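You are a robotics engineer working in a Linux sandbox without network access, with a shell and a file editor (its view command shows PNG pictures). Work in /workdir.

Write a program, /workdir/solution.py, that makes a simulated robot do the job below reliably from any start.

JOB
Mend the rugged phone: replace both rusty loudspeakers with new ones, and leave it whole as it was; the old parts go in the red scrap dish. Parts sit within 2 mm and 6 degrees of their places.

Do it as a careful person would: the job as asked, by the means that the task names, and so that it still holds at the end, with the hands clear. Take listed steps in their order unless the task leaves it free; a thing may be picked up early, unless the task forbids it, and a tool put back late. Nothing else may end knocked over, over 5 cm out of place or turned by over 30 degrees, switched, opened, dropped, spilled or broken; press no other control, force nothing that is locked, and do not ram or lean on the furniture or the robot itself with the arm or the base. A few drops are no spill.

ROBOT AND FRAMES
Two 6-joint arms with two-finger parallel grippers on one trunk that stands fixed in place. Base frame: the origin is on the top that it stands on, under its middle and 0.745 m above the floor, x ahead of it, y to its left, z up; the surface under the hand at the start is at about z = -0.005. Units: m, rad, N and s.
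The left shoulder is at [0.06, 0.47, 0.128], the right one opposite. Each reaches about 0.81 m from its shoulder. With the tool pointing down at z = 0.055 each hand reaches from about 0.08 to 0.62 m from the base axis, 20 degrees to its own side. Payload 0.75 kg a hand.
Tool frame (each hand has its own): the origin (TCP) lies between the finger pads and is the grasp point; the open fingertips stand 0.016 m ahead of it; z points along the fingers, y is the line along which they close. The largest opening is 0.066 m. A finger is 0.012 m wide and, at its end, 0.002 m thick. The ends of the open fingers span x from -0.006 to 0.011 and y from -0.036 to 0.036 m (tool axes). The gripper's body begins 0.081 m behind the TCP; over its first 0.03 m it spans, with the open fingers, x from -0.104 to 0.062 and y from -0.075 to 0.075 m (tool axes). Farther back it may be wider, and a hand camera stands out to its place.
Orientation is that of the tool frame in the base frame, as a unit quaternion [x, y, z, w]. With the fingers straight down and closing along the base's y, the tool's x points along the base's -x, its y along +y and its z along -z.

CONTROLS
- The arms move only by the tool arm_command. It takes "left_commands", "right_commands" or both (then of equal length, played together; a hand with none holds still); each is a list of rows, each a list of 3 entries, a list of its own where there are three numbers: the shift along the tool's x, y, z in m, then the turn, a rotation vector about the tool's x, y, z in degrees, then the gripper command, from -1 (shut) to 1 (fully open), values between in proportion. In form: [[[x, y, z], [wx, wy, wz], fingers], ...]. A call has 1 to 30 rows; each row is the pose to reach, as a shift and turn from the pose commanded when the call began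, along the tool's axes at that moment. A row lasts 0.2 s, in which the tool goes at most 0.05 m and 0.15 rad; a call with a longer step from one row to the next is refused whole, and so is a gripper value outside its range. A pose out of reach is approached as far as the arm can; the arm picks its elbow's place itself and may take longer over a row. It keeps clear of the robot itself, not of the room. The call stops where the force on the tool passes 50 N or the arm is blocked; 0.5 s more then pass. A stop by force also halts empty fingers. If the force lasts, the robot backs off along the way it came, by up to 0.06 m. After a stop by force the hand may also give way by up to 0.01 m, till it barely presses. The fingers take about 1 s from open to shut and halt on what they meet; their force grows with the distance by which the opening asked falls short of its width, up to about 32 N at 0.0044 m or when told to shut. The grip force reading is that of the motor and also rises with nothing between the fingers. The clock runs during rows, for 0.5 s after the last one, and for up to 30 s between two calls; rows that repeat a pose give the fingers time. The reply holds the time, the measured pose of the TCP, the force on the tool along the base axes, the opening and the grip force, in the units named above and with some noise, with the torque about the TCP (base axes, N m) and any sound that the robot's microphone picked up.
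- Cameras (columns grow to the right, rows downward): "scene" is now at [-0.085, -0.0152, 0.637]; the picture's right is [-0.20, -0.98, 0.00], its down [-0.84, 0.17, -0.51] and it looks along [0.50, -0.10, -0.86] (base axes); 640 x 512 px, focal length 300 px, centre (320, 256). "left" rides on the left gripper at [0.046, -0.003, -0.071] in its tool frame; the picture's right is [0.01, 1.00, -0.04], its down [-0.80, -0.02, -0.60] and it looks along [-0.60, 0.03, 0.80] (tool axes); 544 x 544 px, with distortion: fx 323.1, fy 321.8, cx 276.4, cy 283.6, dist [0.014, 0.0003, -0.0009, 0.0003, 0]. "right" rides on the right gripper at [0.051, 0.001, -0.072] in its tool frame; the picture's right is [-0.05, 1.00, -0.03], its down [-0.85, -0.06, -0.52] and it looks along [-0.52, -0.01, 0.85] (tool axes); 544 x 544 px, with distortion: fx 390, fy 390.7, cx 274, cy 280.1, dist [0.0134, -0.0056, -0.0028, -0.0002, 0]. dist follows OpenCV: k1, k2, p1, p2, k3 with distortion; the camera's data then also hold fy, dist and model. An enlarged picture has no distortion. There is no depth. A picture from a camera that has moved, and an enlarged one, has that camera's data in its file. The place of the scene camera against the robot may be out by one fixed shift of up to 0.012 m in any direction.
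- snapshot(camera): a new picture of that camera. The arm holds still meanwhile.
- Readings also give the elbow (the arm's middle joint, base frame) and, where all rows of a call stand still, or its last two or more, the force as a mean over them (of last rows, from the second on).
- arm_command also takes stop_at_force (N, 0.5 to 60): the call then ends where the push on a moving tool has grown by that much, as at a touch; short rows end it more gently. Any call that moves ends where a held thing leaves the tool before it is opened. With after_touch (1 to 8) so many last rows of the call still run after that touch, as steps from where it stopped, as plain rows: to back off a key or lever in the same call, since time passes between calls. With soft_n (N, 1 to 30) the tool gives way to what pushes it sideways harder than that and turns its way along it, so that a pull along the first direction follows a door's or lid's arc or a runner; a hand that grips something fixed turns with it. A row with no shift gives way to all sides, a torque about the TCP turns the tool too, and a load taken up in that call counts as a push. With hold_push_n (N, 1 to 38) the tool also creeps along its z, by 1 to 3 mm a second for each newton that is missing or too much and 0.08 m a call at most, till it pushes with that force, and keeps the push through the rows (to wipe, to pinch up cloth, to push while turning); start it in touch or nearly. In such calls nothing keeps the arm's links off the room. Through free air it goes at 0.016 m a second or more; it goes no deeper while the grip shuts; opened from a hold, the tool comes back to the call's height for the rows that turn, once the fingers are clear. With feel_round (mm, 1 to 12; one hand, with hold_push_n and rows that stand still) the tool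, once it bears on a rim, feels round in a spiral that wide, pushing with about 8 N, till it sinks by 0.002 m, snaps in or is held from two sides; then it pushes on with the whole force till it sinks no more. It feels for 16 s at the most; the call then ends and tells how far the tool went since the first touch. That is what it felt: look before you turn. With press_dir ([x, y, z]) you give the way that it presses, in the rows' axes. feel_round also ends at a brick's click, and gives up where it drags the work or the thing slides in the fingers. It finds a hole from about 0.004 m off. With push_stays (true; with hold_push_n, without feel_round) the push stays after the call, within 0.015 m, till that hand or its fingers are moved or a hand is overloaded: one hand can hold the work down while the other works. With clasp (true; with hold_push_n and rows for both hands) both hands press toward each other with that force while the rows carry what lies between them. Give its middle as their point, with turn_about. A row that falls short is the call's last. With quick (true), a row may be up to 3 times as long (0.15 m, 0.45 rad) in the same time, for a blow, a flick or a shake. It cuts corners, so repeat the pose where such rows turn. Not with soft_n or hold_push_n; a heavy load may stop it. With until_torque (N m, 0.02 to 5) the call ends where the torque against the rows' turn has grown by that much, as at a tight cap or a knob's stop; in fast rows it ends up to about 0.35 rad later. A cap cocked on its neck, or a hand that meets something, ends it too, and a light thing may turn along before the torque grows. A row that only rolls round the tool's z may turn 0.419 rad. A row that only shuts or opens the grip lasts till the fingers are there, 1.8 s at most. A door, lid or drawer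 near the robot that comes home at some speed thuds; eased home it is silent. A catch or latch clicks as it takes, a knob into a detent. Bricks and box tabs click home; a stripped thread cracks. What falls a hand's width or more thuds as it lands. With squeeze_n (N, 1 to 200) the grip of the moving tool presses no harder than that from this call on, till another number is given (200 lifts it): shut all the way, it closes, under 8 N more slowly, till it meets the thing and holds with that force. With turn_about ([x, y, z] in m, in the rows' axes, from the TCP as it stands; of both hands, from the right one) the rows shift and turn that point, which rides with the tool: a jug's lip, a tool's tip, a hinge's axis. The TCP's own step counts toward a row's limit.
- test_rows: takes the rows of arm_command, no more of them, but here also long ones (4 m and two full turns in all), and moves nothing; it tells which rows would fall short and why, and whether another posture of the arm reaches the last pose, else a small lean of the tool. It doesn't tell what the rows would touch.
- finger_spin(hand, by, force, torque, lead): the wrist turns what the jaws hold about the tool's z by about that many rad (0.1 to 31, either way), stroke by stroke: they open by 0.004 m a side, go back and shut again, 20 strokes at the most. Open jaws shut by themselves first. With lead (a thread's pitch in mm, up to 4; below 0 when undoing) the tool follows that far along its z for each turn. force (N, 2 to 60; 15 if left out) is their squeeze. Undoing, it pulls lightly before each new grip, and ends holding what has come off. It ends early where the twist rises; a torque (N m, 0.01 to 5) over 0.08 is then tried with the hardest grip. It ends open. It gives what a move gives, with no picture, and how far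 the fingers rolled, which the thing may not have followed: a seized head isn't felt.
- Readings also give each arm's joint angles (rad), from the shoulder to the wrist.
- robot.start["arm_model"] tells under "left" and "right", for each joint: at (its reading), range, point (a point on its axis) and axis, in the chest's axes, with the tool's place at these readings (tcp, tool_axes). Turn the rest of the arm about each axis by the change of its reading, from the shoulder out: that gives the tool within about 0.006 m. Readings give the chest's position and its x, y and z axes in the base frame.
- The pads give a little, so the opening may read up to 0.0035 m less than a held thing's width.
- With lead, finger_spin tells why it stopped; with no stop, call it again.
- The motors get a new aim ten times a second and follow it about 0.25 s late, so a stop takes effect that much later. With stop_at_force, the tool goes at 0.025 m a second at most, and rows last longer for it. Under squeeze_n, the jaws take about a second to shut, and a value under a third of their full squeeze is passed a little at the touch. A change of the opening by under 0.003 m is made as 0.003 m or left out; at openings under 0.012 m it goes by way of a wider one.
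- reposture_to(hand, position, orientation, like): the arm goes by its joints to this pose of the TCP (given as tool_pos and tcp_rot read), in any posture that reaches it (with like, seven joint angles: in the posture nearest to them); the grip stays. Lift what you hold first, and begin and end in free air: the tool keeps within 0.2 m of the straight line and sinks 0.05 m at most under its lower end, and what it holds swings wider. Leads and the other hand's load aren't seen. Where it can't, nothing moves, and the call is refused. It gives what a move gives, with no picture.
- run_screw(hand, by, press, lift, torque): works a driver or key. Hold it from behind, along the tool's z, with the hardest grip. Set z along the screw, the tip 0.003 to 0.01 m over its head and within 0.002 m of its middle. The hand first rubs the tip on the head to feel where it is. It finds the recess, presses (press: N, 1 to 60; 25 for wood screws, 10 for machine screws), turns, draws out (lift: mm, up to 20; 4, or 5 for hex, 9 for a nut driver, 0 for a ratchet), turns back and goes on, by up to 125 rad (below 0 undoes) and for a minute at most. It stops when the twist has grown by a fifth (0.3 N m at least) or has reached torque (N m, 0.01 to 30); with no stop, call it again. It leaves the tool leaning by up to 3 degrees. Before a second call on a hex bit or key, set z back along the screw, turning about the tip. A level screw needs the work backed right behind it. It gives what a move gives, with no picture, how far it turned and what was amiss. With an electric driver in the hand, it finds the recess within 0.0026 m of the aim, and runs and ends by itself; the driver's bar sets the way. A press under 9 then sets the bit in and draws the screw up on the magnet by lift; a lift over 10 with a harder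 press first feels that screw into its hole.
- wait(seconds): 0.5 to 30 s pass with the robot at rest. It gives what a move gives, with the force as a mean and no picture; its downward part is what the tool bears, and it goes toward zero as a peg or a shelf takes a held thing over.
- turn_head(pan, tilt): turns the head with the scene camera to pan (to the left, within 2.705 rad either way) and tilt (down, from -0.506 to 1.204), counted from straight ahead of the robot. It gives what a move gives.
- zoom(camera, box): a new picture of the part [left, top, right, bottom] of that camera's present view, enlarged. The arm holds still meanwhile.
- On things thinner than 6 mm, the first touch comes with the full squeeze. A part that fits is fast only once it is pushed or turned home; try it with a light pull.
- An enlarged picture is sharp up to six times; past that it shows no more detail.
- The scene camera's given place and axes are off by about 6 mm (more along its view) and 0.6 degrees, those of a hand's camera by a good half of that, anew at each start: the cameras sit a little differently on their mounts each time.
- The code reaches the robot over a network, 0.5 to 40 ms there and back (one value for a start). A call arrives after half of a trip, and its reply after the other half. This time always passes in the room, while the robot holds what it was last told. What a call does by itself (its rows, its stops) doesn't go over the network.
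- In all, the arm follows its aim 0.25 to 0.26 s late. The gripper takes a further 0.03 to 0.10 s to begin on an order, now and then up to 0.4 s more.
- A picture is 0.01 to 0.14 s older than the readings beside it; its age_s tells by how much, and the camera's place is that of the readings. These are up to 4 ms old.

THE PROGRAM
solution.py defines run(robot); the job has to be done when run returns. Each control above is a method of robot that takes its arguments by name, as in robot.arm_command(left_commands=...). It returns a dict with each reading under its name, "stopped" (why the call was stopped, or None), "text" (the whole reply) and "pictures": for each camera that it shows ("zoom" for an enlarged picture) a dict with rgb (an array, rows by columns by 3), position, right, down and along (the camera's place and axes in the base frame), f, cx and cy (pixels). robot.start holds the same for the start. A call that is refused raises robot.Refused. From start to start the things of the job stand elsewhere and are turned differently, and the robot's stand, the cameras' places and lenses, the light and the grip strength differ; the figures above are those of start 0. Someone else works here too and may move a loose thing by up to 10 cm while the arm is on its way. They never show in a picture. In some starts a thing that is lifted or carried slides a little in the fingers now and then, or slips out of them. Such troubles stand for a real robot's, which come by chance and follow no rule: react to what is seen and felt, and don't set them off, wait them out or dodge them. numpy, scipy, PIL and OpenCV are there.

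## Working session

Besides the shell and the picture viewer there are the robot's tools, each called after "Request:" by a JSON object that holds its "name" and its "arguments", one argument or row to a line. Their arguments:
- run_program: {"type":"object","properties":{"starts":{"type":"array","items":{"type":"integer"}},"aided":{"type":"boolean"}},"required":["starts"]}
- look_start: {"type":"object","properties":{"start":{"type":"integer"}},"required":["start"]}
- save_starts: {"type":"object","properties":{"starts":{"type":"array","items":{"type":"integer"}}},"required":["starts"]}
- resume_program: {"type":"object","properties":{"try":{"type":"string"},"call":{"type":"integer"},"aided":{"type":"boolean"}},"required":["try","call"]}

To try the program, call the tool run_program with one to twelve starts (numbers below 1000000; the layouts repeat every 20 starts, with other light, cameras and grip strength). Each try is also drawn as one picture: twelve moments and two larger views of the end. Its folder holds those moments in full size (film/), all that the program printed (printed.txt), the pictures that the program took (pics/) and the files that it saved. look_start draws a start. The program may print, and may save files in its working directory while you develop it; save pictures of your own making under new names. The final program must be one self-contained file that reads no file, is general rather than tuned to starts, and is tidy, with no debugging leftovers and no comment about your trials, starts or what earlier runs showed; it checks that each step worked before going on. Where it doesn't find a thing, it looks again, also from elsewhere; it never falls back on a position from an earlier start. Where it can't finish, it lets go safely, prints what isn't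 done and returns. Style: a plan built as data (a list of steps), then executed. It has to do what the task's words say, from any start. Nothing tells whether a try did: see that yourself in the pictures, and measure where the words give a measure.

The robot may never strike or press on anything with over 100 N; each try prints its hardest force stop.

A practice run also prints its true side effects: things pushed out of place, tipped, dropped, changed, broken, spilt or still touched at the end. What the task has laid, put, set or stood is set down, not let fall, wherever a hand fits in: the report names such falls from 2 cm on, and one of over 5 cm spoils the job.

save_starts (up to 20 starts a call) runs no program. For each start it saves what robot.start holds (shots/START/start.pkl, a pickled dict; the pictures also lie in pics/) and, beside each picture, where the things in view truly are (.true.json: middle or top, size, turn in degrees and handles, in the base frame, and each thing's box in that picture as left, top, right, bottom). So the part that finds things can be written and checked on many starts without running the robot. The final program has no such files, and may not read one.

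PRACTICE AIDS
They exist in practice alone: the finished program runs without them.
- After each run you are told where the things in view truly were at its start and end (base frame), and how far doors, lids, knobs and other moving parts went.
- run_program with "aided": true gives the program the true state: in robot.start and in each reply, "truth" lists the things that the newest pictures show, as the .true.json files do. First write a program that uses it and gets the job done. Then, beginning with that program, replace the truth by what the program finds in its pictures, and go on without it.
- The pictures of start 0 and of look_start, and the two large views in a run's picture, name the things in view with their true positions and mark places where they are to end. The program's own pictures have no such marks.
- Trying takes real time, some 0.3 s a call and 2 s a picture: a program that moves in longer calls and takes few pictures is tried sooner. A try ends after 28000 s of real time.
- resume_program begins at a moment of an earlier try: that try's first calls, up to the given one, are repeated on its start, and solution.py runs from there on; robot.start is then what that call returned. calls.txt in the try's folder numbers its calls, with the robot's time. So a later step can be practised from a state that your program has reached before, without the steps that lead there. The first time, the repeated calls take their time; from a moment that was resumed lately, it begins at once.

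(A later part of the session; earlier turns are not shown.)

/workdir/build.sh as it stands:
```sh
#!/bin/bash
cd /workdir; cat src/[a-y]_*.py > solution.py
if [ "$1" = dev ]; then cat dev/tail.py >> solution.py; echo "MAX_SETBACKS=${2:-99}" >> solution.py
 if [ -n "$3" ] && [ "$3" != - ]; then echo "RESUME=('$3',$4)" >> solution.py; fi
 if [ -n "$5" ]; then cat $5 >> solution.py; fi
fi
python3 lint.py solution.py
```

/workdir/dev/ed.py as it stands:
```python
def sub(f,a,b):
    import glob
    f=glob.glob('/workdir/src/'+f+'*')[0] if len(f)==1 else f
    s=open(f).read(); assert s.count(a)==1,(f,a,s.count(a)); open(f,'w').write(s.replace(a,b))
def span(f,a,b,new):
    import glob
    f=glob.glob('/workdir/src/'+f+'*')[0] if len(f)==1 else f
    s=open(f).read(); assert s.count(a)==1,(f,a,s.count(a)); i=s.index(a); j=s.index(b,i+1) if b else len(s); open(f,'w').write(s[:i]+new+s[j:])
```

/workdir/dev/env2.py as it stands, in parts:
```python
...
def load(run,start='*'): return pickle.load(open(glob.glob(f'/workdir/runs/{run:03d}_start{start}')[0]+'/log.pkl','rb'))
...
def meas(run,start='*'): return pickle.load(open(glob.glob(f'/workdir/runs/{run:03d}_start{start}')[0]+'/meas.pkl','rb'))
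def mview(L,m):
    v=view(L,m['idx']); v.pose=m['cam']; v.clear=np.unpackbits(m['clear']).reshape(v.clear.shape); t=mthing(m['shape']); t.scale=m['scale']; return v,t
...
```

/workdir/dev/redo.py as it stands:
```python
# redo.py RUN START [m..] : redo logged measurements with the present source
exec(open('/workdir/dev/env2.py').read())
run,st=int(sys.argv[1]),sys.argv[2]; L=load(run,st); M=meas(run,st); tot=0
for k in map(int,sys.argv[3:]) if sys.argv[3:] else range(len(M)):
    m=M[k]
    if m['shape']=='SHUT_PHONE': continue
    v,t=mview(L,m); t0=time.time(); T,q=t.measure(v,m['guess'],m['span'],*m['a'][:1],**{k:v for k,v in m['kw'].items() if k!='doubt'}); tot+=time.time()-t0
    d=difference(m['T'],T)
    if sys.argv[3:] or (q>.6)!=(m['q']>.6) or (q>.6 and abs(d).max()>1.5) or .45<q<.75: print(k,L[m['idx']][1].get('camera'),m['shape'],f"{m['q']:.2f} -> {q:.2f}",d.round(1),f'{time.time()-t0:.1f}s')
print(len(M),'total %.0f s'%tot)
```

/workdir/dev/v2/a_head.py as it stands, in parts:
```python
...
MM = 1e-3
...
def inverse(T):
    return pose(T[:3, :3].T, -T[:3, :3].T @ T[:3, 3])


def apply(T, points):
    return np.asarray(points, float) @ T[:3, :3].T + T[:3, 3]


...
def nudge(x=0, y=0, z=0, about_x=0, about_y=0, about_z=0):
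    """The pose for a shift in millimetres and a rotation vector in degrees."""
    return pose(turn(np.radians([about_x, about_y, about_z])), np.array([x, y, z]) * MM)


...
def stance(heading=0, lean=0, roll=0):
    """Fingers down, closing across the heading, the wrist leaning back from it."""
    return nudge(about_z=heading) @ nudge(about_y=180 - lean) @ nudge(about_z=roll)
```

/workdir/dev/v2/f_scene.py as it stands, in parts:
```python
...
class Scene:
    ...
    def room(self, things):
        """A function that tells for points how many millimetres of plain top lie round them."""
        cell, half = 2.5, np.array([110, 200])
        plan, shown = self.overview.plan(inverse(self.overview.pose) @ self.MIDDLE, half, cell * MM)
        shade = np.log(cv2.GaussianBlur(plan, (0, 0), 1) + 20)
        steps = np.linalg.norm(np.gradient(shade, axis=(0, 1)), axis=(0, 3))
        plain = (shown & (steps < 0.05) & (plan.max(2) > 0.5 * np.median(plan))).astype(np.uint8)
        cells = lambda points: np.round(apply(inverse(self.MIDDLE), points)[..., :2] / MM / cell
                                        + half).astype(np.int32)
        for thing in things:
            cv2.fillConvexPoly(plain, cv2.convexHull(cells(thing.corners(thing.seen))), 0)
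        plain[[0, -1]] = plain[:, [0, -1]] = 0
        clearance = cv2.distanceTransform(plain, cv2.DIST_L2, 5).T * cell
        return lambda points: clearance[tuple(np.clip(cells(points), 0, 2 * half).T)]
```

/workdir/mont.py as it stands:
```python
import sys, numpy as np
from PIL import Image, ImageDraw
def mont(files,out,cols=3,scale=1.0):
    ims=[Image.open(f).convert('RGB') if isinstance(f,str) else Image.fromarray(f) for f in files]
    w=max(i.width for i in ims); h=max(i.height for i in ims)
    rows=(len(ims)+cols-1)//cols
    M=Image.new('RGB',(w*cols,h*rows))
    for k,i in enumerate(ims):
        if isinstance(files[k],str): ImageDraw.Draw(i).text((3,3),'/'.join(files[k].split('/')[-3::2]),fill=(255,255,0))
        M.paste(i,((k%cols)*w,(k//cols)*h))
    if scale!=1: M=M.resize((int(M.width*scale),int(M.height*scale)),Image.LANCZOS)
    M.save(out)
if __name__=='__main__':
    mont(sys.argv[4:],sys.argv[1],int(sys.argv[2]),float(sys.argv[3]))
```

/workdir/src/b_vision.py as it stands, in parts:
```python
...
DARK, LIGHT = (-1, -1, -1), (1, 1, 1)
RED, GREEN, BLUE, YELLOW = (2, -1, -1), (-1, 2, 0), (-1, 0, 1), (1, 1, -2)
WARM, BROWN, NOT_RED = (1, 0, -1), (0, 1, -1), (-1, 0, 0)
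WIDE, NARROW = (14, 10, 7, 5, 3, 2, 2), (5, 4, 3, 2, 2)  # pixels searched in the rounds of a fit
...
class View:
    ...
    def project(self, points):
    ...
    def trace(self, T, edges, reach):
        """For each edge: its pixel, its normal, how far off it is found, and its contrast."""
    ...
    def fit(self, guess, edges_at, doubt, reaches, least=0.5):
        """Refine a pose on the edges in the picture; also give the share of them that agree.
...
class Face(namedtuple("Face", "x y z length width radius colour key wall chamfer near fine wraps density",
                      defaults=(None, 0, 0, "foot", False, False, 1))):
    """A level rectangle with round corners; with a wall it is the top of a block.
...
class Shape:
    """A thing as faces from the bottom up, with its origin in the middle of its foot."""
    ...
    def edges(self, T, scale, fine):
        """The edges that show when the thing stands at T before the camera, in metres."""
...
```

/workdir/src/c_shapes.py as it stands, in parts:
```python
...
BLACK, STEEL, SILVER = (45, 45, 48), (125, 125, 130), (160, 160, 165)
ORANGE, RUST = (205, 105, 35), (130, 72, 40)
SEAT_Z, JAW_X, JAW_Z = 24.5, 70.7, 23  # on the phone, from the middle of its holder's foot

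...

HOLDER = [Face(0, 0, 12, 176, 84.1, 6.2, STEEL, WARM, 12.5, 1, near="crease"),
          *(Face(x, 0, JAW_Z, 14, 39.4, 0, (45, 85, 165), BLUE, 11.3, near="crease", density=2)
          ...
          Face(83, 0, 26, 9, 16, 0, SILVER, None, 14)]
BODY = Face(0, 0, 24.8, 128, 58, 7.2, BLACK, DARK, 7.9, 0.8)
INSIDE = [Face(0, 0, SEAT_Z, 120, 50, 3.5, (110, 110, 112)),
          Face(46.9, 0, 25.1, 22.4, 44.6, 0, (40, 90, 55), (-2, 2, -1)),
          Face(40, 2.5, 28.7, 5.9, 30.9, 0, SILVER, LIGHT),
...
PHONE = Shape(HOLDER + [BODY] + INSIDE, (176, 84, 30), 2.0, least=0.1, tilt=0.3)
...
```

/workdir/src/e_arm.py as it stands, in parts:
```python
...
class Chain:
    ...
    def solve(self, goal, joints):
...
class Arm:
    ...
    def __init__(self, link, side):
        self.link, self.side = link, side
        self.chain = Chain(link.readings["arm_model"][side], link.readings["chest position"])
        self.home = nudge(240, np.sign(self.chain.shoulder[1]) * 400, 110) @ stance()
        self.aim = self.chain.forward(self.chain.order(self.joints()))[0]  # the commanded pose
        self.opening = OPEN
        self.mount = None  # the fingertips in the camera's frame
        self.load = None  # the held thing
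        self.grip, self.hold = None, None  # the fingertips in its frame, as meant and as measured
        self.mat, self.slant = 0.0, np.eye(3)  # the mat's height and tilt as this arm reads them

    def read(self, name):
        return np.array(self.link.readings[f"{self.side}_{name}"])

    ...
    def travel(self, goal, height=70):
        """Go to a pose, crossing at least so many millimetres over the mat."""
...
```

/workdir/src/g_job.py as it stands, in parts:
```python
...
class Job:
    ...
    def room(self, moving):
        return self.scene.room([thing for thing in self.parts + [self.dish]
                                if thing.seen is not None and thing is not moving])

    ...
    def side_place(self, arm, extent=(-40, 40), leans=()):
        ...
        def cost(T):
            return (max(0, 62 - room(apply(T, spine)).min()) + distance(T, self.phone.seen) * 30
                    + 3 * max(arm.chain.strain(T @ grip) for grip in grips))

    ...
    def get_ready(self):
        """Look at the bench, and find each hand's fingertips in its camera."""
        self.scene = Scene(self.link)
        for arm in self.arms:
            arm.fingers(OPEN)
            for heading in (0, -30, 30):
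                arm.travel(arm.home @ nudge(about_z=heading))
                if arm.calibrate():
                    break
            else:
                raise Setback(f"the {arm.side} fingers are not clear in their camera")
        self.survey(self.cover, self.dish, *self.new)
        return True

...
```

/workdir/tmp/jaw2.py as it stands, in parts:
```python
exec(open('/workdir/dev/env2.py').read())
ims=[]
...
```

View /workdir/tmp/a.png

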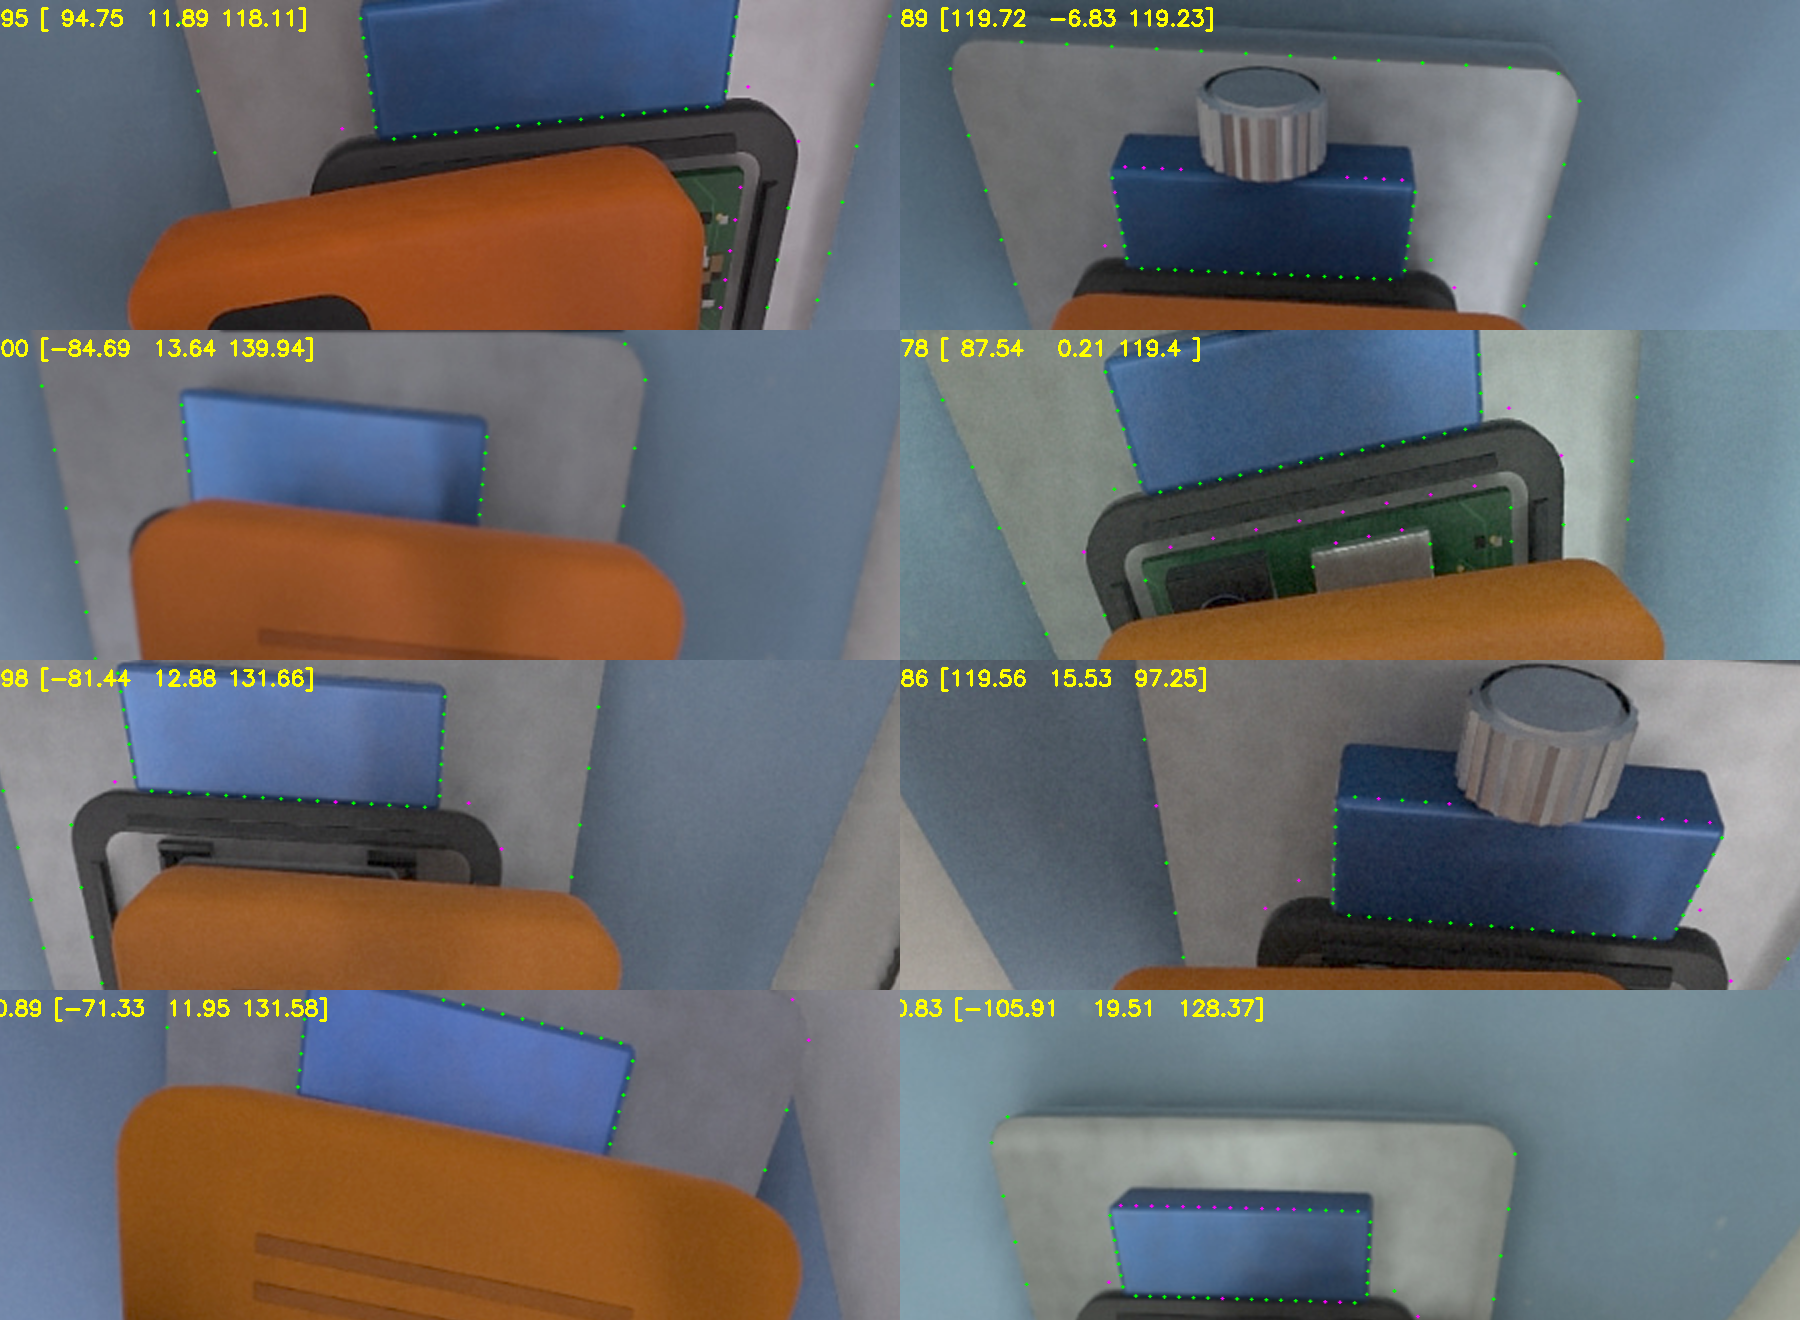

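```bash
cd /workdir && cat > dev/bundle2.py <<'E'
exec(open('/workdir/dev/env2.py').read())
F=[f._replace(near='foot',chamfer=.7) if f.density==2 else f for f in PHONE.faces]
F[4]=F[4]._replace(wall=3)
PAR=[(0,'length'),(0,'width'),(0,'z'),(0,'radius'),(1,'x'),(1,'length'),(1,'width'),(1,'z'),(1,'wall'),(4,'wall'),(4,'radius'),(4,'chamfer'),
     (6,'x'),(6,'length'),(6,'width'),(6,'z'),(7,'x'),(7,'length'),(7,'z'),(8,'x'),(8,'length'),(8,'z'),(13,'length'),(13,'width'),(13,'z'),(14,'z')]
def bump(F,i,n,d):
    F=list(F); F[i]=F[i]._replace(**{n:getattr(F[i],n)+d})
    if i==1: F[2]=F[1]._replace(x=-F[1].x)
    return F
mk=lambda F:Shape(F,(176,84,30),2.0,least=0.1,tilt=0.3)
items=[]
for run,st in [(34,1),(34,3),(34,4),(34,5),(35,7),(35,8),(35,9),(35,10),(35,11),(35,12)]:
    L=load(run,st); M=meas(run,st); n={'scene':0,'sp':0,'cov':0}
    for k,m in enumerate(M):
        if m['shape']!='PHONE' or m['q']<.72: continue
        kind='scene' if L[m['idx']][1]['camera']=='scene' else 'cov' if M[k-1]['shape']=='COVER' else 'sp'
        n[kind]+=1
        if kind=='scene' and n[kind]>1 or kind=='sp' and n[kind]%2==0 or kind=='cov' and (n[kind]>3 or st==12): continue
        v,t=mview(L,m); del v.rgb; v.image=v.image.astype(np.float32); items.append([v,t,inverse(v.pose)@m['T'],kind])
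print(len(items))
F0=list(F)
for it in range(5):
    S=mk(F); Ss=[mk(bump(F,i,n,1e-3)) for i,n in PAR]; H=np.eye(len(PAR))*4; g=-4*np.array([getattr(F[i],n)-getattr(F0[i],n) for i,n in PAR],float); Q={}
    for item in items:
        v,t,T,kind=item; t.shape=S; T,q=t.fit(v,T,NARROW,2); item[2]=T; Q.setdefault(kind,[]).append(q)
        E=S.edges(T,t.scale,True); px,nm,off,c=v.trace(T,E,5 if it<3 else 3); w=(c>4)/(1+(off/(1.5 if it<3 else .6))**2)
        Es=[s.edges(T,t.scale,True) for s in Ss]
        A=np.array([((v.project(apply(T,e[:,:3]))-px)*nm).sum(1)/1e-3 if len(e)==len(E) else np.zeros(len(E)) for e in Es]).T; A[abs(A)>30]=0
        B=np.array([((v.project(apply(T@nudge(*s),E[:,:3]))-px)*nm).sum(1)/.01 for s in .01*np.eye(6)]).T
        W=np.diag(w); K=W-W@B@np.linalg.solve(B.T@W@B+1e-2*np.eye(6),B.T@W); H+=A.T@K@A; g+=A.T@K@off
    d=np.linalg.solve(H,g)
    for (i,n),x in zip(PAR,d): F=bump(F,i,n,x)
    print({k:np.mean(q).round(3) for k,q in Q.items()})
for (i,n),s in zip(PAR,np.sqrt(np.diag(np.linalg.inv(H)))): print(i,n,getattr(F0[i],n),round(getattr(F[i],n),2),round(s,2))
E
python3 dev/bundle2.py; for f in runs/03[45]*/trace.txt; do sed -n '/close_phone/,$p' $f | grep -B1 "press_home" | head -1; done
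```

```text
98
{'scene': np.float64(0.918), 'sp': np.float64(0.908), 'cov': np.float64(0.871)}
{'scene': np.float64(0.93), 'sp': np.float64(0.931), 'cov': np.float64(0.918)}
{'scene': np.float64(0.928), 'sp': np.float64(0.93), 'cov': np.float64(0.926)}
{'scene': np.float64(0.926), 'sp': np.float64(0.931), 'cov': np.float64(0.93)}
{'scene': np.float64(0.926), 'sp': np.float64(0.929), 'cov': np.float64(0.908)}
0 length 176 176.32 0.09
0 width 84.1 84.31 0.06
0 z 12 11.49 0.11
0 radius 6.2 6.79 0.12
1 x -70.7 -70.84 0.03
1 length 14 13.58 0.03
1 width 39.4 39.47 0.03
1 z 23 23.37 0.1
1 wall 11.3 11.56 0.08
4 wall 3 2.95 0.12
4 radius 7.2 7.3 0.08
4 chamfer 0.8 1.13 0.11
6 x 46.9 46.66 0.04
6 length 22.4 22.81 0.05
6 width 44.6 44.51 0.05
6 z 25.1 25.47 0.11
7 x 40 39.94 0.03
7 length 5.9 5.99 0.04
7 z 28.7 28.74 0.1
8 x 51 50.88 0.03
8 length 9.9 10.0 0.04
8 z 28.5 28.5 0.1
13 length 38.4 38.22 0.08
13 width 3.8 3.77 0.02
13 z 31.85 31.7 0.11
14 z 31.85 31.81 0.1
544    seat_error [-0.4  0.2  1.1 -0.  -0.1 -0. ]
390    seat_error [-0.5 -0.1 -0.3 -0.  -0.2  0. ]
385    seat_error [ 0.2 -0.1 -0.1  0.1 -0.1 -0.2]
717    seat_error [-0.2 -0.1  1.5 -0.1  0.3  0. ]
488    seat_error [ 0.3  0.3  1.  -0.1 -0.2  0.3]
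425    seat_error [-0.1  0.1  1.1 -0.1 -0.4 -0.3]
409    seat_error [ 0.2  0.   1.2 -0.1 -0.  -0.3]
```

```bash
cd /workdir && python3 - <<'E'
exec(open('dev/ed.py').read())
sub('c','24.5, 70.7, 23','24.5, 70.8, 23.4')
span('c','HOLDER = [','          Face(83','''HOLDER = [Face(0, 0, 11.5, 176.3, 84.3, 6.8, STEEL, WARM, 12, 1, near="crease"),
          *(Face(x, 0, JAW_Z, 13.6, 39.5, 0, (45, 85, 165), BLUE, 11.6, 0.7, density=2)
            for x in (-JAW_X, JAW_X)),
''')
sub('c','128, 58, 7.2, BLACK, DARK, 7.9, 0.8)','128, 58, 7.3, BLACK, DARK, 3, 1.1)')
sub('c','Face(46.9, 0, 25.1, 22.4, 44.6,','Face(46.7, 0, 25.5, 22.8, 44.5,')
E
./build.sh dev 6; python3 dev/redo.py 35 10 147 150 153 156 159 162;  python3 dev/redo.py 35 12 134 136 139 141; python3 tmp/rooms.py
```

```text
147 left PHONE 0.49 -> 0.96 [-0.1 -0.1  0.   0.1  0.  -0.1] 0.1s
150 left PHONE 0.52 -> 0.93 [-0.5  0.  -1.1  0.2  0.9 -0. ] 0.2s
153 left PHONE 0.45 -> 0.89 [-0.1  0.1  0.1  0.1  0.   0.1] 0.3s
156 left PHONE 0.31 -> 0.89 [ 2.3 -3.1  2.1  0.8 -1.9 -2.6] 0.4s
159 left PHONE 0.45 -> 0.93 [-0.7 -0.5 -0.8  0.2  0.6 -0.4] 0.3s
162 left PHONE 0.42 -> 0.79 [-0.8 -0.5 -0.6  0.1  0.6 -0.4] 0.7s
163 total 2 s
134 right PHONE 0.69 -> 0.85 [-8.   0.   0.3 -0.1 -0.  -0. ] 0.6s
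136 right PHONE 0.52 -> 0.89 [-1.3  0.1  2.4 -0.   1.3 -0. ] 0.4s
139 right PHONE 0.68 -> 0.77 [-6.4 -0.1 -1.3  0.3 -1.2  0.1] 0.9s
141 right PHONE 0.55 -> 0.81 [-0.9  0.   0.4  0.5  0.   0.1] 0.6s
172 total 2 s
1 [0.26 0.47] 80.0 49.43024 1.2233053965774956 relay [ 0.25 -0.03] 47.5 0.271040678024292
3 [0.38 0.37] 42.0 59.43024 0.6347223675270097 relay [0.19 0.01] 41.945744 0.2720785140991211
4 [0.26 0.46] -83.0 50.0 1.2194213264068607 relay [ 0.21 -0.01] 50.984497 0.27020764350891113
5 [0.15 0.23] -109.0 64.430244 0.4953634340736742 relay [ 0.2  -0.07] 47.95349 0.26901865005493164
6 [0.25 0.42] -75.0 62.5 0.7782480909748288 relay [0.26 0.02] 51.968994 0.26978063583374023
7 [0.39 0.4 ] 28.0 60.0 0.4788702635463523 relay [ 0.23 -0.06] 50.0 0.26929640769958496
8 [0.37 0.35] 19.0 73.40699 0.478817843100134 relay [ 0.22 -0.04] 50.49225 0.27483439445495605
9 [0.26 0.44] -69.0 57.42249 0.7769582776051266 relay [ 0.2  -0.01] 46.95349 0.2812023162841797
10 [0.29 0.3 ] 4.0 45.453495 0.48676616983606036 relay [ 0.29 -0.01] 48.937992 0.28371262550354004
11 [0.15 0.24] -109.0 65.0 0.5009271768192691 relay [ 0.26 -0.06] 49.468994 0.28223204612731934
12 [0.37 0.35] 19.0 62.5 0.4787249920930729 relay [ 0.21 -0.04] 40.0 0.2897155284881592
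```

View /workdir/tmp/a.png

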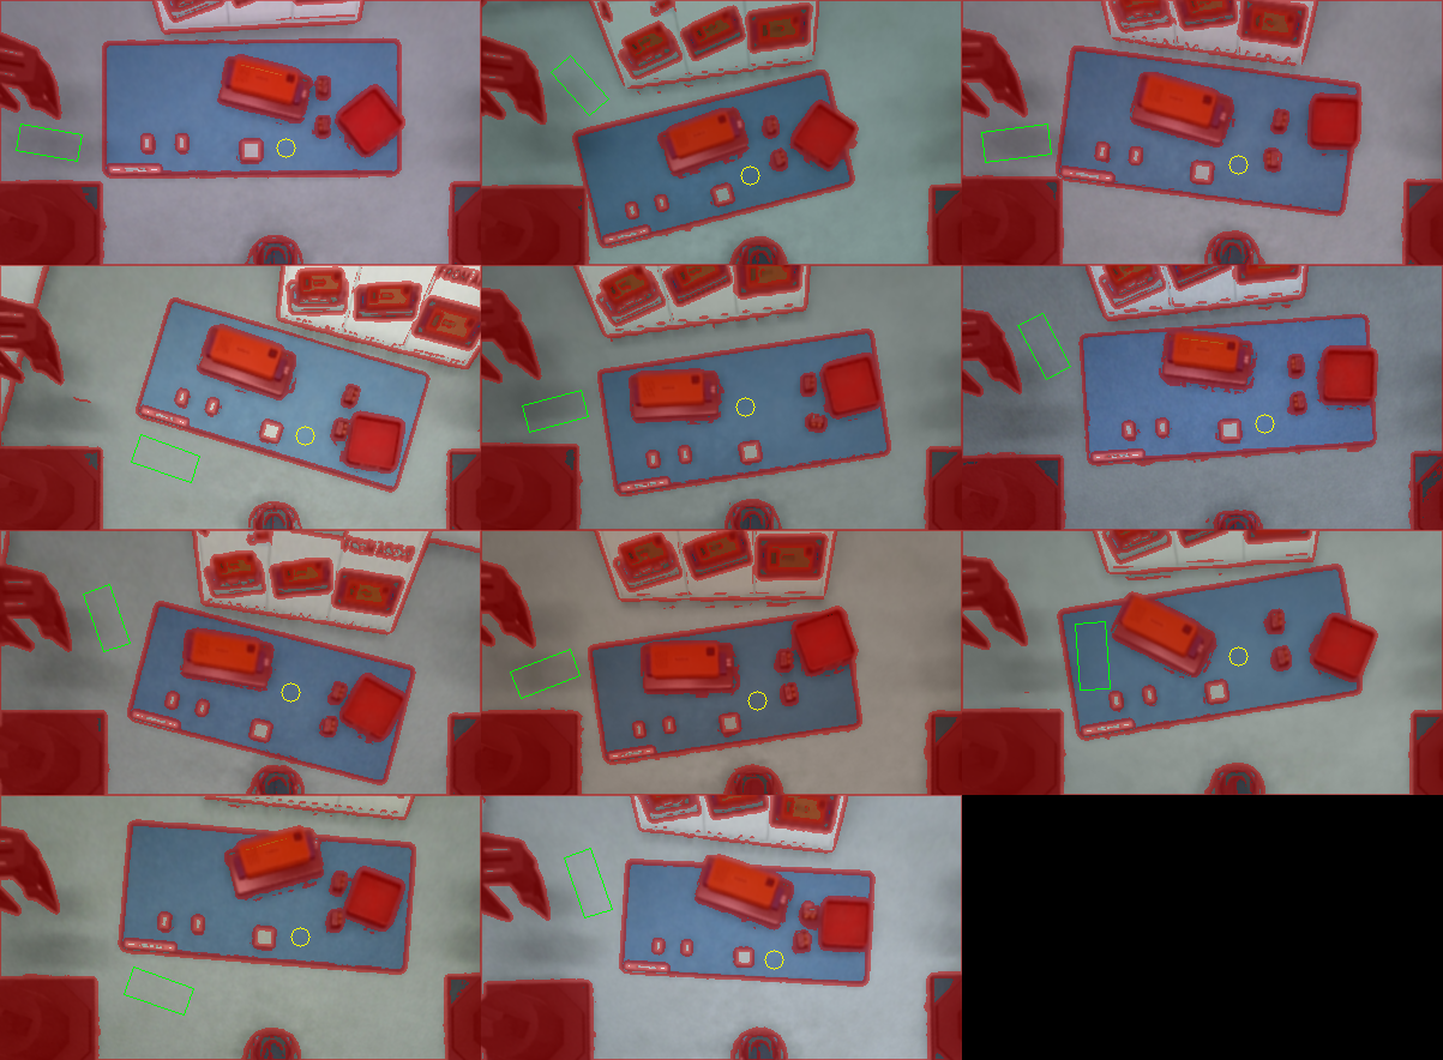

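```bash
cd /workdir && python3 - <<'E'
exec(open('dev/ed.py').read())
sub('e','nudge(240, np.sign(self.chain.shoulder[1]) * 400, 110) @ stance()','nudge(260, self.chain.shoulder[1] / MM, 110) @ stance()')
sub('g','''            return (max(0, 62 - room(apply(T, spine)).min()) + distance''','''            needed = 62 + max(0, T[0, 3] / MM - 330)  # the leaflet stands at the back
            return (max(0, needed - room(apply(T, spine)).min()) + distance''')
sub('g','''                arm.travel(arm.home @ nudge(about_z=heading))''','''                arm.travel(arm.home @ nudge(20, -70 * np.sign(arm.home[1, 3]), about_z=heading))''')
sub('f','np.array([110, 200])','np.array([110, 240])')
E
./build.sh dev 6
```

```text
(no output)
```

Request:
{"name": "run_program", "arguments": {
  "starts": [6,7,10,12,13,16],
  "aided": true
}}

```text
start 6: the program ran to its end; ended at 573 s after 588 calls; force stops 2, the hardest at 55 N; side effects: none; picture: runs/036_start6/film.png
truly, at the start (base frame, m): clamped rugged phone middle [0.266, 0.159, 0.019], turned -86.0 degrees; new loudspeaker middle [0.291, -0.11, 0.014], turned -86.0 degrees; new loudspeaker middle [0.215, -0.127, 0.014], turned 172.0 degrees; phone back cover middle [0.266, 0.159, 0.034], turned -86.0 degrees; red scrap dish top [0.289, -0.197, 0.007], turned 104.0 degrees; rugged phone leaflet middle [0.514, 0.113, 0.127], turned -82.0 degrees; red scrap dish middle [0.289, -0.197, 0.011], turned 104.0 degrees; phone job board middle [0.239, 0.019, 0.004], turned -81.0 degrees
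truly, at the end (base frame, m): clamped rugged phone middle [0.266, 0.16, 0.019], turned -87.0 degrees; phone back cover middle [0.266, 0.16, 0.034], turned -87.0 degrees; rusty loudspeaker middle [0.271, -0.2, 0.011], turned 15.0 degrees; rusty loudspeaker middle [0.303, -0.191, 0.011], turned 15.0 degrees; red scrap dish top [0.289, -0.196, 0.007], turned 104.0 degrees; lead box middle [0.196, -0.688, 0.007], turned 10.0 degrees; wrapped phone middle [0.362, -0.721, 0.006], turned 6.0 degrees; red scrap dish middle [0.289, -0.196, 0.011], turned 104.0 degrees; teal mailer left inner wall middle [0.199, -0.776, -0.002], turned to 0.0 degrees (shut 90.0, open 0.0); teal mailer left wall top middle [0.203, -0.807, -0.002], turned to 0.0 degrees (shut 90.0, open 0.0); teal mailer left back ear middle [0.291, -0.834, -0.002], turned to 0.0 degrees (shut 90.0, open 0.0); teal mailer left outer wall middle [0.207, -0.838, -0.002], turned to -0.0 degrees (shut 90.0, open 0.0); teal mailer left lid wing middle [0.379, -0.831, -0.002], turned to 0.0 degrees (shut 90.0, open 0.0); rugged phone leaflet middle [0.514, 0.113, 0.127], turned -82.0 degrees
truly, parts that move: teal mailer left inner wall turns from 90 (shut) to 0 (open) degrees: 0 at the start, 0 to 0 on the way, 0 at the end; teal mailer left wall top turns from 90 (shut) to 0 (open) degrees: 0 at the start, 0 to 0 on the way, 0 at the end; teal mailer left back ear turns from 90 (shut) to 0 (open) degrees: 0 at the start, 0 to 0 on the way, 0 at the end; teal mailer left outer wall turns from 90 (shut) to 0 (open) degrees: -0 at the start, -0 to -0 on the way, -0 at the end; teal mailer left lid wing turns from 90 (shut) to 0 (open) degrees: 0 at the start, 0 to 0 on the way, 0 at the end; teal mailer left front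 ear turns from 90 (shut) to 0 (open) degrees: -0 at the start, -0 to -0 on the way, -0 at the end
Setback: stopped in row 11 (right hand): the held thing left the tool; the commanded pose is now the measured one.
Setback: stopped in row 1 (right hand): the force on the tool passed its limit at 51 N (the readings are from after the stop); the commanded pose is now the measured one.
Setback: stopped in row 1 (right hand): the force on the tool passed its limit at 55 N (the readings are from after the stop); the commanded pose is now the measured one.
The phone is mended.

start 7: the program ran to its end; ended at 461 s after 487 calls; force stops 0; side effects: none; picture: runs/036_start7/film.png
truly, at the start (base frame, m): clamped rugged phone middle [0.357, 0.058, 0.019], turned -98.0 degrees; new loudspeaker middle [0.342, -0.122, 0.015], turned 92.0 degrees; new loudspeaker middle [0.267, -0.126, 0.015], turned 97.0 degrees; phone back cover middle [0.357, 0.058, 0.034], turned -98.0 degrees; red scrap dish top [0.32, -0.227, 0.008], turned 178.0 degrees; red scrap dish middle [0.32, -0.227, 0.012], turned 178.0 degrees; phone job board middle [0.303, 0.017, 0.004], turned -87.0 degrees; rugged phone leaflet middle [0.563, 0.072, 0.125], turned -84.0 degrees
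truly, at the end (base frame, m): clamped rugged phone middle [0.357, 0.058, 0.019], turned -98.0 degrees; phone back cover middle [0.357, 0.058, 0.034], turned -98.0 degrees; rusty loudspeaker middle [0.305, -0.225, 0.011], turned 178.0 degrees; rusty loudspeaker middle [0.337, -0.227, 0.011], turned -2.0 degrees; red scrap dish top [0.321, -0.227, 0.008], turned 178.0 degrees; red scrap dish middle [0.321, -0.227, 0.012], turned 178.0 degrees
truly, parts that move: teal mailer left inner wall turns from 90 (shut) to 0 (open) degrees: 0 at the start, 0 to 0 on the way, 0 at the end; teal mailer left outer wall turns from 90 (shut) to 0 (open) degrees: -0 at the start, -0 to -0 on the way, -0 at the end; teal mailer left front ear turns from 90 (shut) to 0 (open) degrees: -0 at the start, -0 to -0 on the way, -0 at the end; teal mailer left wall top turns from 90 (shut) to 0 (open) degrees: 0 at the start, 0 to 0 on the way, 0 at the end
Setback: the new loudspeaker is not where it was.
The phone is mended.

start 10: the program ran to its end; ended at 418 s after 450 calls; force stops 0; side effects: none; picture: runs/036_start10/film.png
truly, at the start (base frame, m): clamped rugged phone middle [0.319, 0.15, 0.021], turned -116.0 degrees; new loudspeaker middle [0.346, -0.078, 0.015], turned -85.0 degrees; new loudspeaker middle [0.272, -0.09, 0.015], turned -76.0 degrees; phone back cover middle [0.319, 0.15, 0.037], turned -116.0 degrees; red scrap dish top [0.294, -0.214, 0.008], turned 68.0 degrees; red scrap dish middle [0.294, -0.214, 0.011], turned 68.0 degrees; phone job board middle [0.292, 0.055, 0.004], turned -80.0 degrees; rugged phone leaflet middle [0.561, 0.061, 0.13], turned -86.0 degrees
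truly, at the end (base frame, m): clamped rugged phone middle [0.32, 0.149, 0.021], turned -116.0 degrees; phone back cover middle [0.32, 0.149, 0.037], turned -116.0 degrees; rusty loudspeaker middle [0.275, -0.205, 0.012], turned 158.0 degrees; rusty loudspeaker middle [0.311, -0.223, 0.012], turned -22.0 degrees; red scrap dish top [0.294, -0.214, 0.008], turned 68.0 degrees; lead box middle [0.211, -0.653, 0.007], turned -173.0 degrees; wrapped phone middle [0.375, -0.694, 0.007], turned 3.0 degrees; red scrap dish middle [0.294, -0.214, 0.011], turned 68.0 degrees; phone job board middle [0.292, 0.055, 0.004], turned -80.0 degrees
truly, parts that move: teal mailer left back ear turns from 90 (shut) to 0 (open) degrees: 0 at the start, 0 to 0 on the way, 0 at the end; teal mailer left outer wall turns from 90 (shut) to 0 (open) degrees: -0 at the start, -0 to -0 on the way, -0 at the end; teal mailer left front ear turns from 90 (shut) to 0 (open) degrees: -0 at the start, -0 to -0 on the way, -0 at the end; teal mailer left inner wall turns from 90 (shut) to 0 (open) degrees: 0 at the start, 0 to 0 on the way, 0 at the end
Setback: stopped in row 5 (left hand): the held thing left the tool; the commanded pose is now the measured one.
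The phone is mended.

start 12: the program ran to its end; ended at 402 s after 432 calls; force stops 0; side effects: none; picture: runs/036_start12/film.png
truly, at the start (base frame, m): clamped rugged phone middle [0.349, 0.028, 0.014], turned -110.0 degrees; new loudspeaker middle [0.298, -0.109, 0.008], turned 174.0 degrees; new loudspeaker middle [0.242, -0.092, 0.008], turned -82.0 degrees; phone back cover middle [0.349, 0.028, 0.029], turned -110.0 degrees; red scrap dish top [0.275, -0.182, 0.001], turned 86.0 degrees; red scrap dish middle [0.275, -0.182, 0.004], turned 86.0 degrees; phone job board middle [0.291, 0.023, -0.003], turned -94.0 degrees; rugged phone leaflet middle [0.556, 0.03, 0.122], turned -98.0 degrees
truly, at the end (base frame, m): clamped rugged phone middle [0.349, 0.029, 0.014], turned -110.0 degrees; phone back cover middle [0.349, 0.029, 0.029], turned -110.0 degrees; rusty loudspeaker middle [0.277, -0.197, 0.005], turned -94.0 degrees; rusty loudspeaker middle [0.277, -0.163, 0.005], turned 86.0 degrees; red scrap dish top [0.275, -0.182, 0.001], turned 86.0 degrees; wrapped phone middle [0.198, -0.709, -0.001], turned -67.0 degrees; red scrap dish middle [0.275, -0.182, 0.004], turned 86.0 degrees; lead box middle [-0.005, -0.654, 0.014], turned 12.0 degrees
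truly, parts that move: teal mailer left inner wall turns from 90 (shut) to 0 (open) degrees: 0 at the start, 0 to 0 on the way, 0 at the end; teal mailer left lid wing turns from 90 (shut) to 0 (open) degrees: 0 at the start, 0 to 0 on the way, 0 at the end; teal mailer left back ear turns from 90 (shut) to 0 (open) degrees: 0 at the start, 0 to 0 on the way, 0 at the end; teal mailer left outer wall turns from 90 (shut) to 0 (open) degrees: -0 at the start, -0 to -0 on the way, -0 at the end
The phone is mended.

start 13: the program ran to its end; ended at 376 s after 404 calls; force stops 0; side effects: none; picture: runs/036_start13/film.png
truly, at the start (base frame, m): clamped rugged phone middle [0.292, 0.141, 0.014], turned -53.0 degrees; new loudspeaker middle [0.293, -0.046, 0.009], turned -103.0 degrees; new loudspeaker middle [0.22, -0.036, 0.009], turned -94.0 degrees; phone back cover middle [0.292, 0.141, 0.029], turned -53.0 degrees; red scrap dish top [0.233, -0.128, 0.002], turned -162.0 degrees; red scrap dish middle [0.233, -0.128, 0.007], turned -162.0 degrees; phone job board middle [0.281, 0.095, -0.001], turned -98.0 degrees; rugged phone leaflet middle [0.526, -0.041, 0.118], turned -102.0 degrees
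truly, at the end (base frame, m): clamped rugged phone middle [0.292, 0.141, 0.014], turned -53.0 degrees; phone back cover middle [0.292, 0.141, 0.029], turned -53.0 degrees; rusty loudspeaker middle [0.237, -0.146, 0.006], turned -72.0 degrees; rusty loudspeaker middle [0.228, -0.112, 0.006], turned 108.0 degrees; red scrap dish top [0.233, -0.128, 0.002], turned -162.0 degrees; wrapped phone middle [0.123, -0.684, 0.001], turned -14.0 degrees; lead box middle [-0.022, -0.597, 0.002], turned -10.0 degrees; red scrap dish middle [0.233, -0.128, 0.007], turned -162.0 degrees; phone job board middle [0.281, 0.095, -0.001], turned -98.0 degrees
truly, parts that move: teal mailer left inner wall turns from 90 (shut) to 0 (open) degrees: 0 at the start, 0 to 0 on the way, 0 at the end; teal mailer left lid wing turns from 90 (shut) to 0 (open) degrees: 0 at the start, 0 to 0 on the way, 0 at the end; teal mailer left back ear turns from 90 (shut) to 0 (open) degrees: 0 at the start, 0 to 0 on the way, 0 at the end; teal mailer left wall top turns from 90 (shut) to 0 (open) degrees: 0 at the start, 0 to 0 on the way, 0 at the end; teal mailer left outer wall turns from 90 (shut) to 0 (open) degrees: -0 at the start, -0 to -0 on the way, -0 at the end
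The phone is mended.

start 16: the program ran to its end; ended at 547 s after 534 calls; force stops 0; side effects: none; picture: runs/036_start16/film.png
truly, at the start (base frame, m): clamped rugged phone middle [0.356, 0.076, 0.021], turned -84.0 degrees; new loudspeaker middle [0.342, -0.064, 0.016], turned -86.0 degrees; new loudspeaker middle [0.276, -0.074, 0.016], turned -77.0 degrees; phone back cover middle [0.356, 0.076, 0.036], turned -84.0 degrees; red scrap dish top [0.316, -0.167, 0.009], turned 116.0 degrees; red scrap dish middle [0.316, -0.167, 0.013], turned 116.0 degrees; phone job board middle [0.295, 0.056, 0.006], turned -81.0 degrees; rugged phone leaflet middle [0.582, 0.061, 0.125], turned -90.0 degrees
truly, at the end (base frame, m): clamped rugged phone middle [0.356, 0.076, 0.021], turned -84.0 degrees; phone back cover middle [0.356, 0.076, 0.036], turned -84.0 degrees; rusty loudspeaker middle [0.305, -0.173, 0.013], turned -155.0 degrees; rusty loudspeaker middle [0.33, -0.162, 0.013], turned 24.0 degrees; red scrap dish top [0.317, -0.167, 0.009], turned 115.0 degrees; lead box middle [0.15, -0.66, 0.022], turned -32.0 degrees; wrapped phone middle [0.359, -0.734, 0.008], turned 32.0 degrees; red scrap dish middle [0.317, -0.167, 0.013], turned 115.0 degrees; teal mailer left inner wall middle [0.178, -0.753, 0.001], turned to 0.0 degrees (shut 90.0, open 0.0); teal mailer left wall top middle [0.18, -0.784, 0.001], turned to 0.0 degrees (shut 90.0, open 0.0); teal mailer left back ear middle [0.265, -0.819, 0.001], turned to 0.0 degrees (shut 90.0, open 0.0); teal mailer left outer wall middle [0.181, -0.815, 0.001], turned to -0.0 degrees (shut 90.0, open 0.0); teal mailer left lid wing middle [0.352, -0.824, 0.001], turned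 to 0.0 degrees (shut 90.0, open 0.0); phone job board middle [0.295, 0.056, 0.006], turned -81.0 degrees
truly, parts that move: teal mailer left inner wall turns from 90 (shut) to 0 (open) degrees: 0 at the start, 0 to 0 on the way, 0 at the end; teal mailer left wall top turns from 90 (shut) to 0 (open) degrees: 0 at the start, 0 to 0 on the way, 0 at the end; teal mailer left outer wall turns from 90 (shut) to 0 (open) degrees: -0 at the start, -0 to -0 on the way, -0 at the end; teal mailer left back ear turns from 90 (shut) to 0 (open) degrees: 0 at the start, 0 to 0 on the way, 0 at the end; teal mailer left lid wing turns from 90 (shut) to 0 (open) degrees: 0 at the start, 0 to 0 on the way, 0 at the end
Setback: the hand does not come to rest at the new loudspeaker.
Setback: the hand does not come to rest at the new loudspeaker.
Setback: the new loudspeaker is not where it was.
Setback: the cover is not where it was.
The phone is mended.
```

```bash
cd /workdir; W=170 ./tr 36 6 | grep -v " c[0-9]* " | awk '/held thing/&&!a{a=1} a' | head -95
```

```text
247 !! [] stopped in row 11 (right hand): the held thing left the tool; the commanded pose is now the measured one
247 SETBACK stopped in row 11 (right hand): the held thing left the tool; the commanded pose is now the measured one
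249 == scrap 2
252 m63 scene PHONE 0.97 [4. -10.6 17.9 0.6 -0.1 0 ]
253 m64 scene DISH 0.96 [-0.4 0.2 -5.6 0.5 -0.7 0 ]
254 m65 scene RUSTY 0.34 [-19.4 36.9 15.4 -17.3 -22.1 -2.8]
256 m67 scene RUSTY 1.0 [-4.2 -11.7 21.1 -0.7 -0.7 -3.7]
257 m68 scene RUSTY 1.0 [-10.7 9.1 19.7 0.3 -1.4 0 ]
257 - pick_up right rusty loudspeaker 180 0
261 m69 right RUSTY 1.0 [-2.3 -12.1 -0.5 0.6 -0.2 -2. ]
264 m70 right RUSTY 1.0 [1.5 -0.4 -1.1 0 0.9 0 ]
265 settle 0 [1.2 -0.3 1.5] [-0.2 0.1 0 ]
266 m71 right RUSTY 1.0 [0.3 0.7 0.1 -0.2 -0.2 -0.3]
273 !! [] stopped in row 1 (right hand): the force on the tool passed its limit at 51 N (the readings are from after the stop); the commanded pose is now the measured one
273 SETBACK stopped in row 1 (right hand): the force on the tool passed its limit at 51 N (the readings are from after the stop); the commanded pose is now the measured o
275 == scrap 2
279 m72 scene PHONE 0.97 [3.9 -10.6 18. 0.6 -0.1 0 ]
280 m73 scene DISH 0.95 [0.1 -0.2 0.4 0.6 -0.8 0 ]
281 m74 scene RUSTY 1.0 [-3.2 0.5 15.8 -0.6 0 2.7]
282 m75 scene RUSTY 1.0 [-7.4 6.9 14.6 -0.3 -1.6 -0.1]
282 - pick_up right rusty loudspeaker 180 0
286 m76 right RUSTY 1.0 [-1.9 -12. 0.6 0.3 -0.5 -2.5]
289 m77 right RUSTY 1.0 [1.3 -0.5 -0.9 0 0.6 -0.1]
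300 settle 10 [-1.3 1. 1.4] [0 -0.1 0 ]
301 m78 right RUSTY 1.0 [0.3 0.7 -0.2 -0.5 -0.1 0 ]
309 !! [] stopped in row 1 (right hand): the force on the tool passed its limit at 55 N (the readings are from after the stop); the commanded pose is now the measured one
309 SETBACK stopped in row 1 (right hand): the force on the tool passed its limit at 55 N (the readings are from after the stop); the commanded pose is now the measured o
311 == scrap 2
315 m79 scene PHONE 0.97 [3.9 -10.7 18. 0.6 -0.1 0 ]
316 m80 scene DISH 0.96 [-0.2 -0.1 0 0.6 -0.8 0 ]
317 m81 scene RUSTY 1.0 [-3. 0.6 15.9 -0.6 -0.2 2.4]
318 m82 scene RUSTY 1.0 [-10.8 9.4 20.2 0.3 -1.4 0.1]
318 - pick_up right rusty loudspeaker 0 0
323 m83 right RUSTY 1.0 [-3.3 -12.9 0.4 0.2 -2.3 -2. ]
326 m84 right RUSTY 1.0 [1.2 0.8 -0.5 0 -0.2 -0.3]
327 settle 0 [-0.2 -0.5 1.2] [-0.2 0.2 -0.2]
328 m85 right RUSTY 1.0 [0.6 0.4 -0.4 0 0 -0.2]
331 settle 2 [0.5 -0.2 0.1] [ 0.2 -0.2 0.1]
332 m86 right RUSTY 1.0 [0 0.3 0.1 -0.1 0.1 0 ]
333 grasp w 0.0279 of 29.0 hold [-0.2 0.2 0 0.1 -0.3 0.1] head 0 lean 0 q [1. 0.3 1.8 0 1. 2.7]
335 m87 right RUSTY 0.98 [-0.3 0.2 0.1 0.2 0 -0.1]
338 m88 right RUSTY 0.77 [-0.1 0 0 0 0.3 0 ]
338 m89 right DISH 0.95 [15.9 -10.6 4.8 -1.6 -1.1 -2. ]
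346 lower 38.7/2 36.5/2 35.2/2 32.7/2 30.5/3 29.9/5 29.8/10
349 == scrap 2
353 m90 scene PHONE 0.97 [4. -10.5 17.8 0.6 -0.1 0 ]
354 m91 scene DISH 0.98 [-16.2 9.8 -8.9 0.4 -0.7 2. ]
355 m92 scene RUSTY 1.0 [1.8 2.4 13.8 0.8 -1.4 3.3]
356 m93 scene RUSTY 1.0 [-7.5 6.7 14.3 -0.5 -1.8 0 ]
356 == fit_speaker 1
358 m94 scene PHONE 0.97 [4. -10.5 17.7 0.7 0 0 ]
359 m95 scene NEW 1.0 [9.8 -2.8 19.1 0.1 2. -0.1]
360 m96 scene NEW 0.93 [-7.9 -11.9 23.5 -0.2 -0.2 -0.6]
360 - pick_up left new loudspeaker 0 24
365 m97 left NEW 1.0 [3.1 -16.1 4. 0.7 1.7 -2.4]
368 m98 left NEW 0.94 [2.2 -0.3 0.9 0 -0.6 0.1]
370 settle 1 [-0.3 0.7 0.4] [0.3 0.2 -0.3]
371 m99 left NEW 0.95 [-0.6 -0.8 -0.1 0 -0.2 -0.1]
372 settle 0 [0.4 0.1 0.2] [0.1 0 -0.1]
373 m100 left NEW 0.97 [0.1 -0.9 0.1 -0.1 0.2 0 ]
374 settle 1 [0.3 0.4 -0.1] [ 0.2 -0.1 0 ]
375 m101 left NEW 0.95 [0 -0.2 -0.2 0.1 -0.1 0 ]
376 grasp w 0.0279 of 29.0 hold [0.3 0.5 -0.2 0.3 -0.1 0 ] head 0 lean 24 q [ 1.2 0.8 1. 0.1 0.9 -0.5]
378 m102 left NEW 0.87 [0.6 0.6 0.2 0 -0.2 0 ]
381 m103 left NEW 0.96 [0 0 0 0 -0.2 0 ]
381 m104 left PHONE 0.86 [4.2 -15.7 -6.8 -0.3 1.7 -3.2]
381 - insert left 
383 m105 left NEW 0.92 [0 0 0 0 0 0.]
383 m106 left PHONE 0.86 [2.6 0 2. 0 -0.4 -0.4]
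384 settle 0 [0 0.1 0 ] [0.1 0.2 -0.1]
385 m107 left NEW 1.0 [0 0 0 0 -0.2 0.1]
385 m108 left PHONE 0.89 [0.3 -0.1 0 -0.1 -0.1 0.1]
391 lower 51.6/2 49.7/2 48.1/2 47.3/2 46.8/4 46.7/11
392 m109 left NEW 0.87 [0 0 0 -0.1 0.2 0 ]
392 m110 left PHONE 0.89 [0.3 -0.5 -0.2 0 0 -0.1]
392 seat_error [0.6 -0.1 -0.4 -0.1 -0.2 -0.1]
394 - press_home left new loudspeaker 14
397 settle 0 [0 0.9 0.7] [0.1 0 0.4]
398 m111 left NEW 0.79 [2.6 3.7 2.3 -0.6 -1.2 -0.4]
400 settle 2 [-0.3 0.2 -1.6] [0.2 0.2 0.3]
401 m112 left NEW 0.77 [-0.3 0.2 -0.6 0.3 -0.8 0.2]
406 lower 54.0/2 51.8/1 51.3/6 51.3/12
408 press 51.3/12 51.3/15
412 m113 left NEW 0.79 [-0.4 0.3 -0.5 -1.4 4.2 -0.2]
412 m114 left PHONE 0.98 [2.4 3.9 2.4 -0.3 -0.7 -0.1]
412 seat_error [0.4 -0.1 -1. -1.5 2.7 -0.4]
412 == fit_speaker 1
416 m115 scene PHONE 0.96 [-6.1 1.6 13.3 0.7 0 3.6]
417 m116 scene NEW 1.0 [10.4 -2.5 19.7 -0.1 1.9 0 ]
418 m117 scene NEW 1.0 [-6.8 0.9 12.1 0.6 0.4 3.9]
418 seat_error [-1.2 0.1 0 0 0 -0.1]
418 seat_error [66.8 -0.1 0 0 0 179.9]
418 == fit_speaker 2
420 m118 scene PHONE 0.97 [4. -10.5 17.6 0.6 0 0 ]
421 m119 scene NEW 1.0 [10.4 -2.5 19.7 -0.1 1.9 0 ]
```

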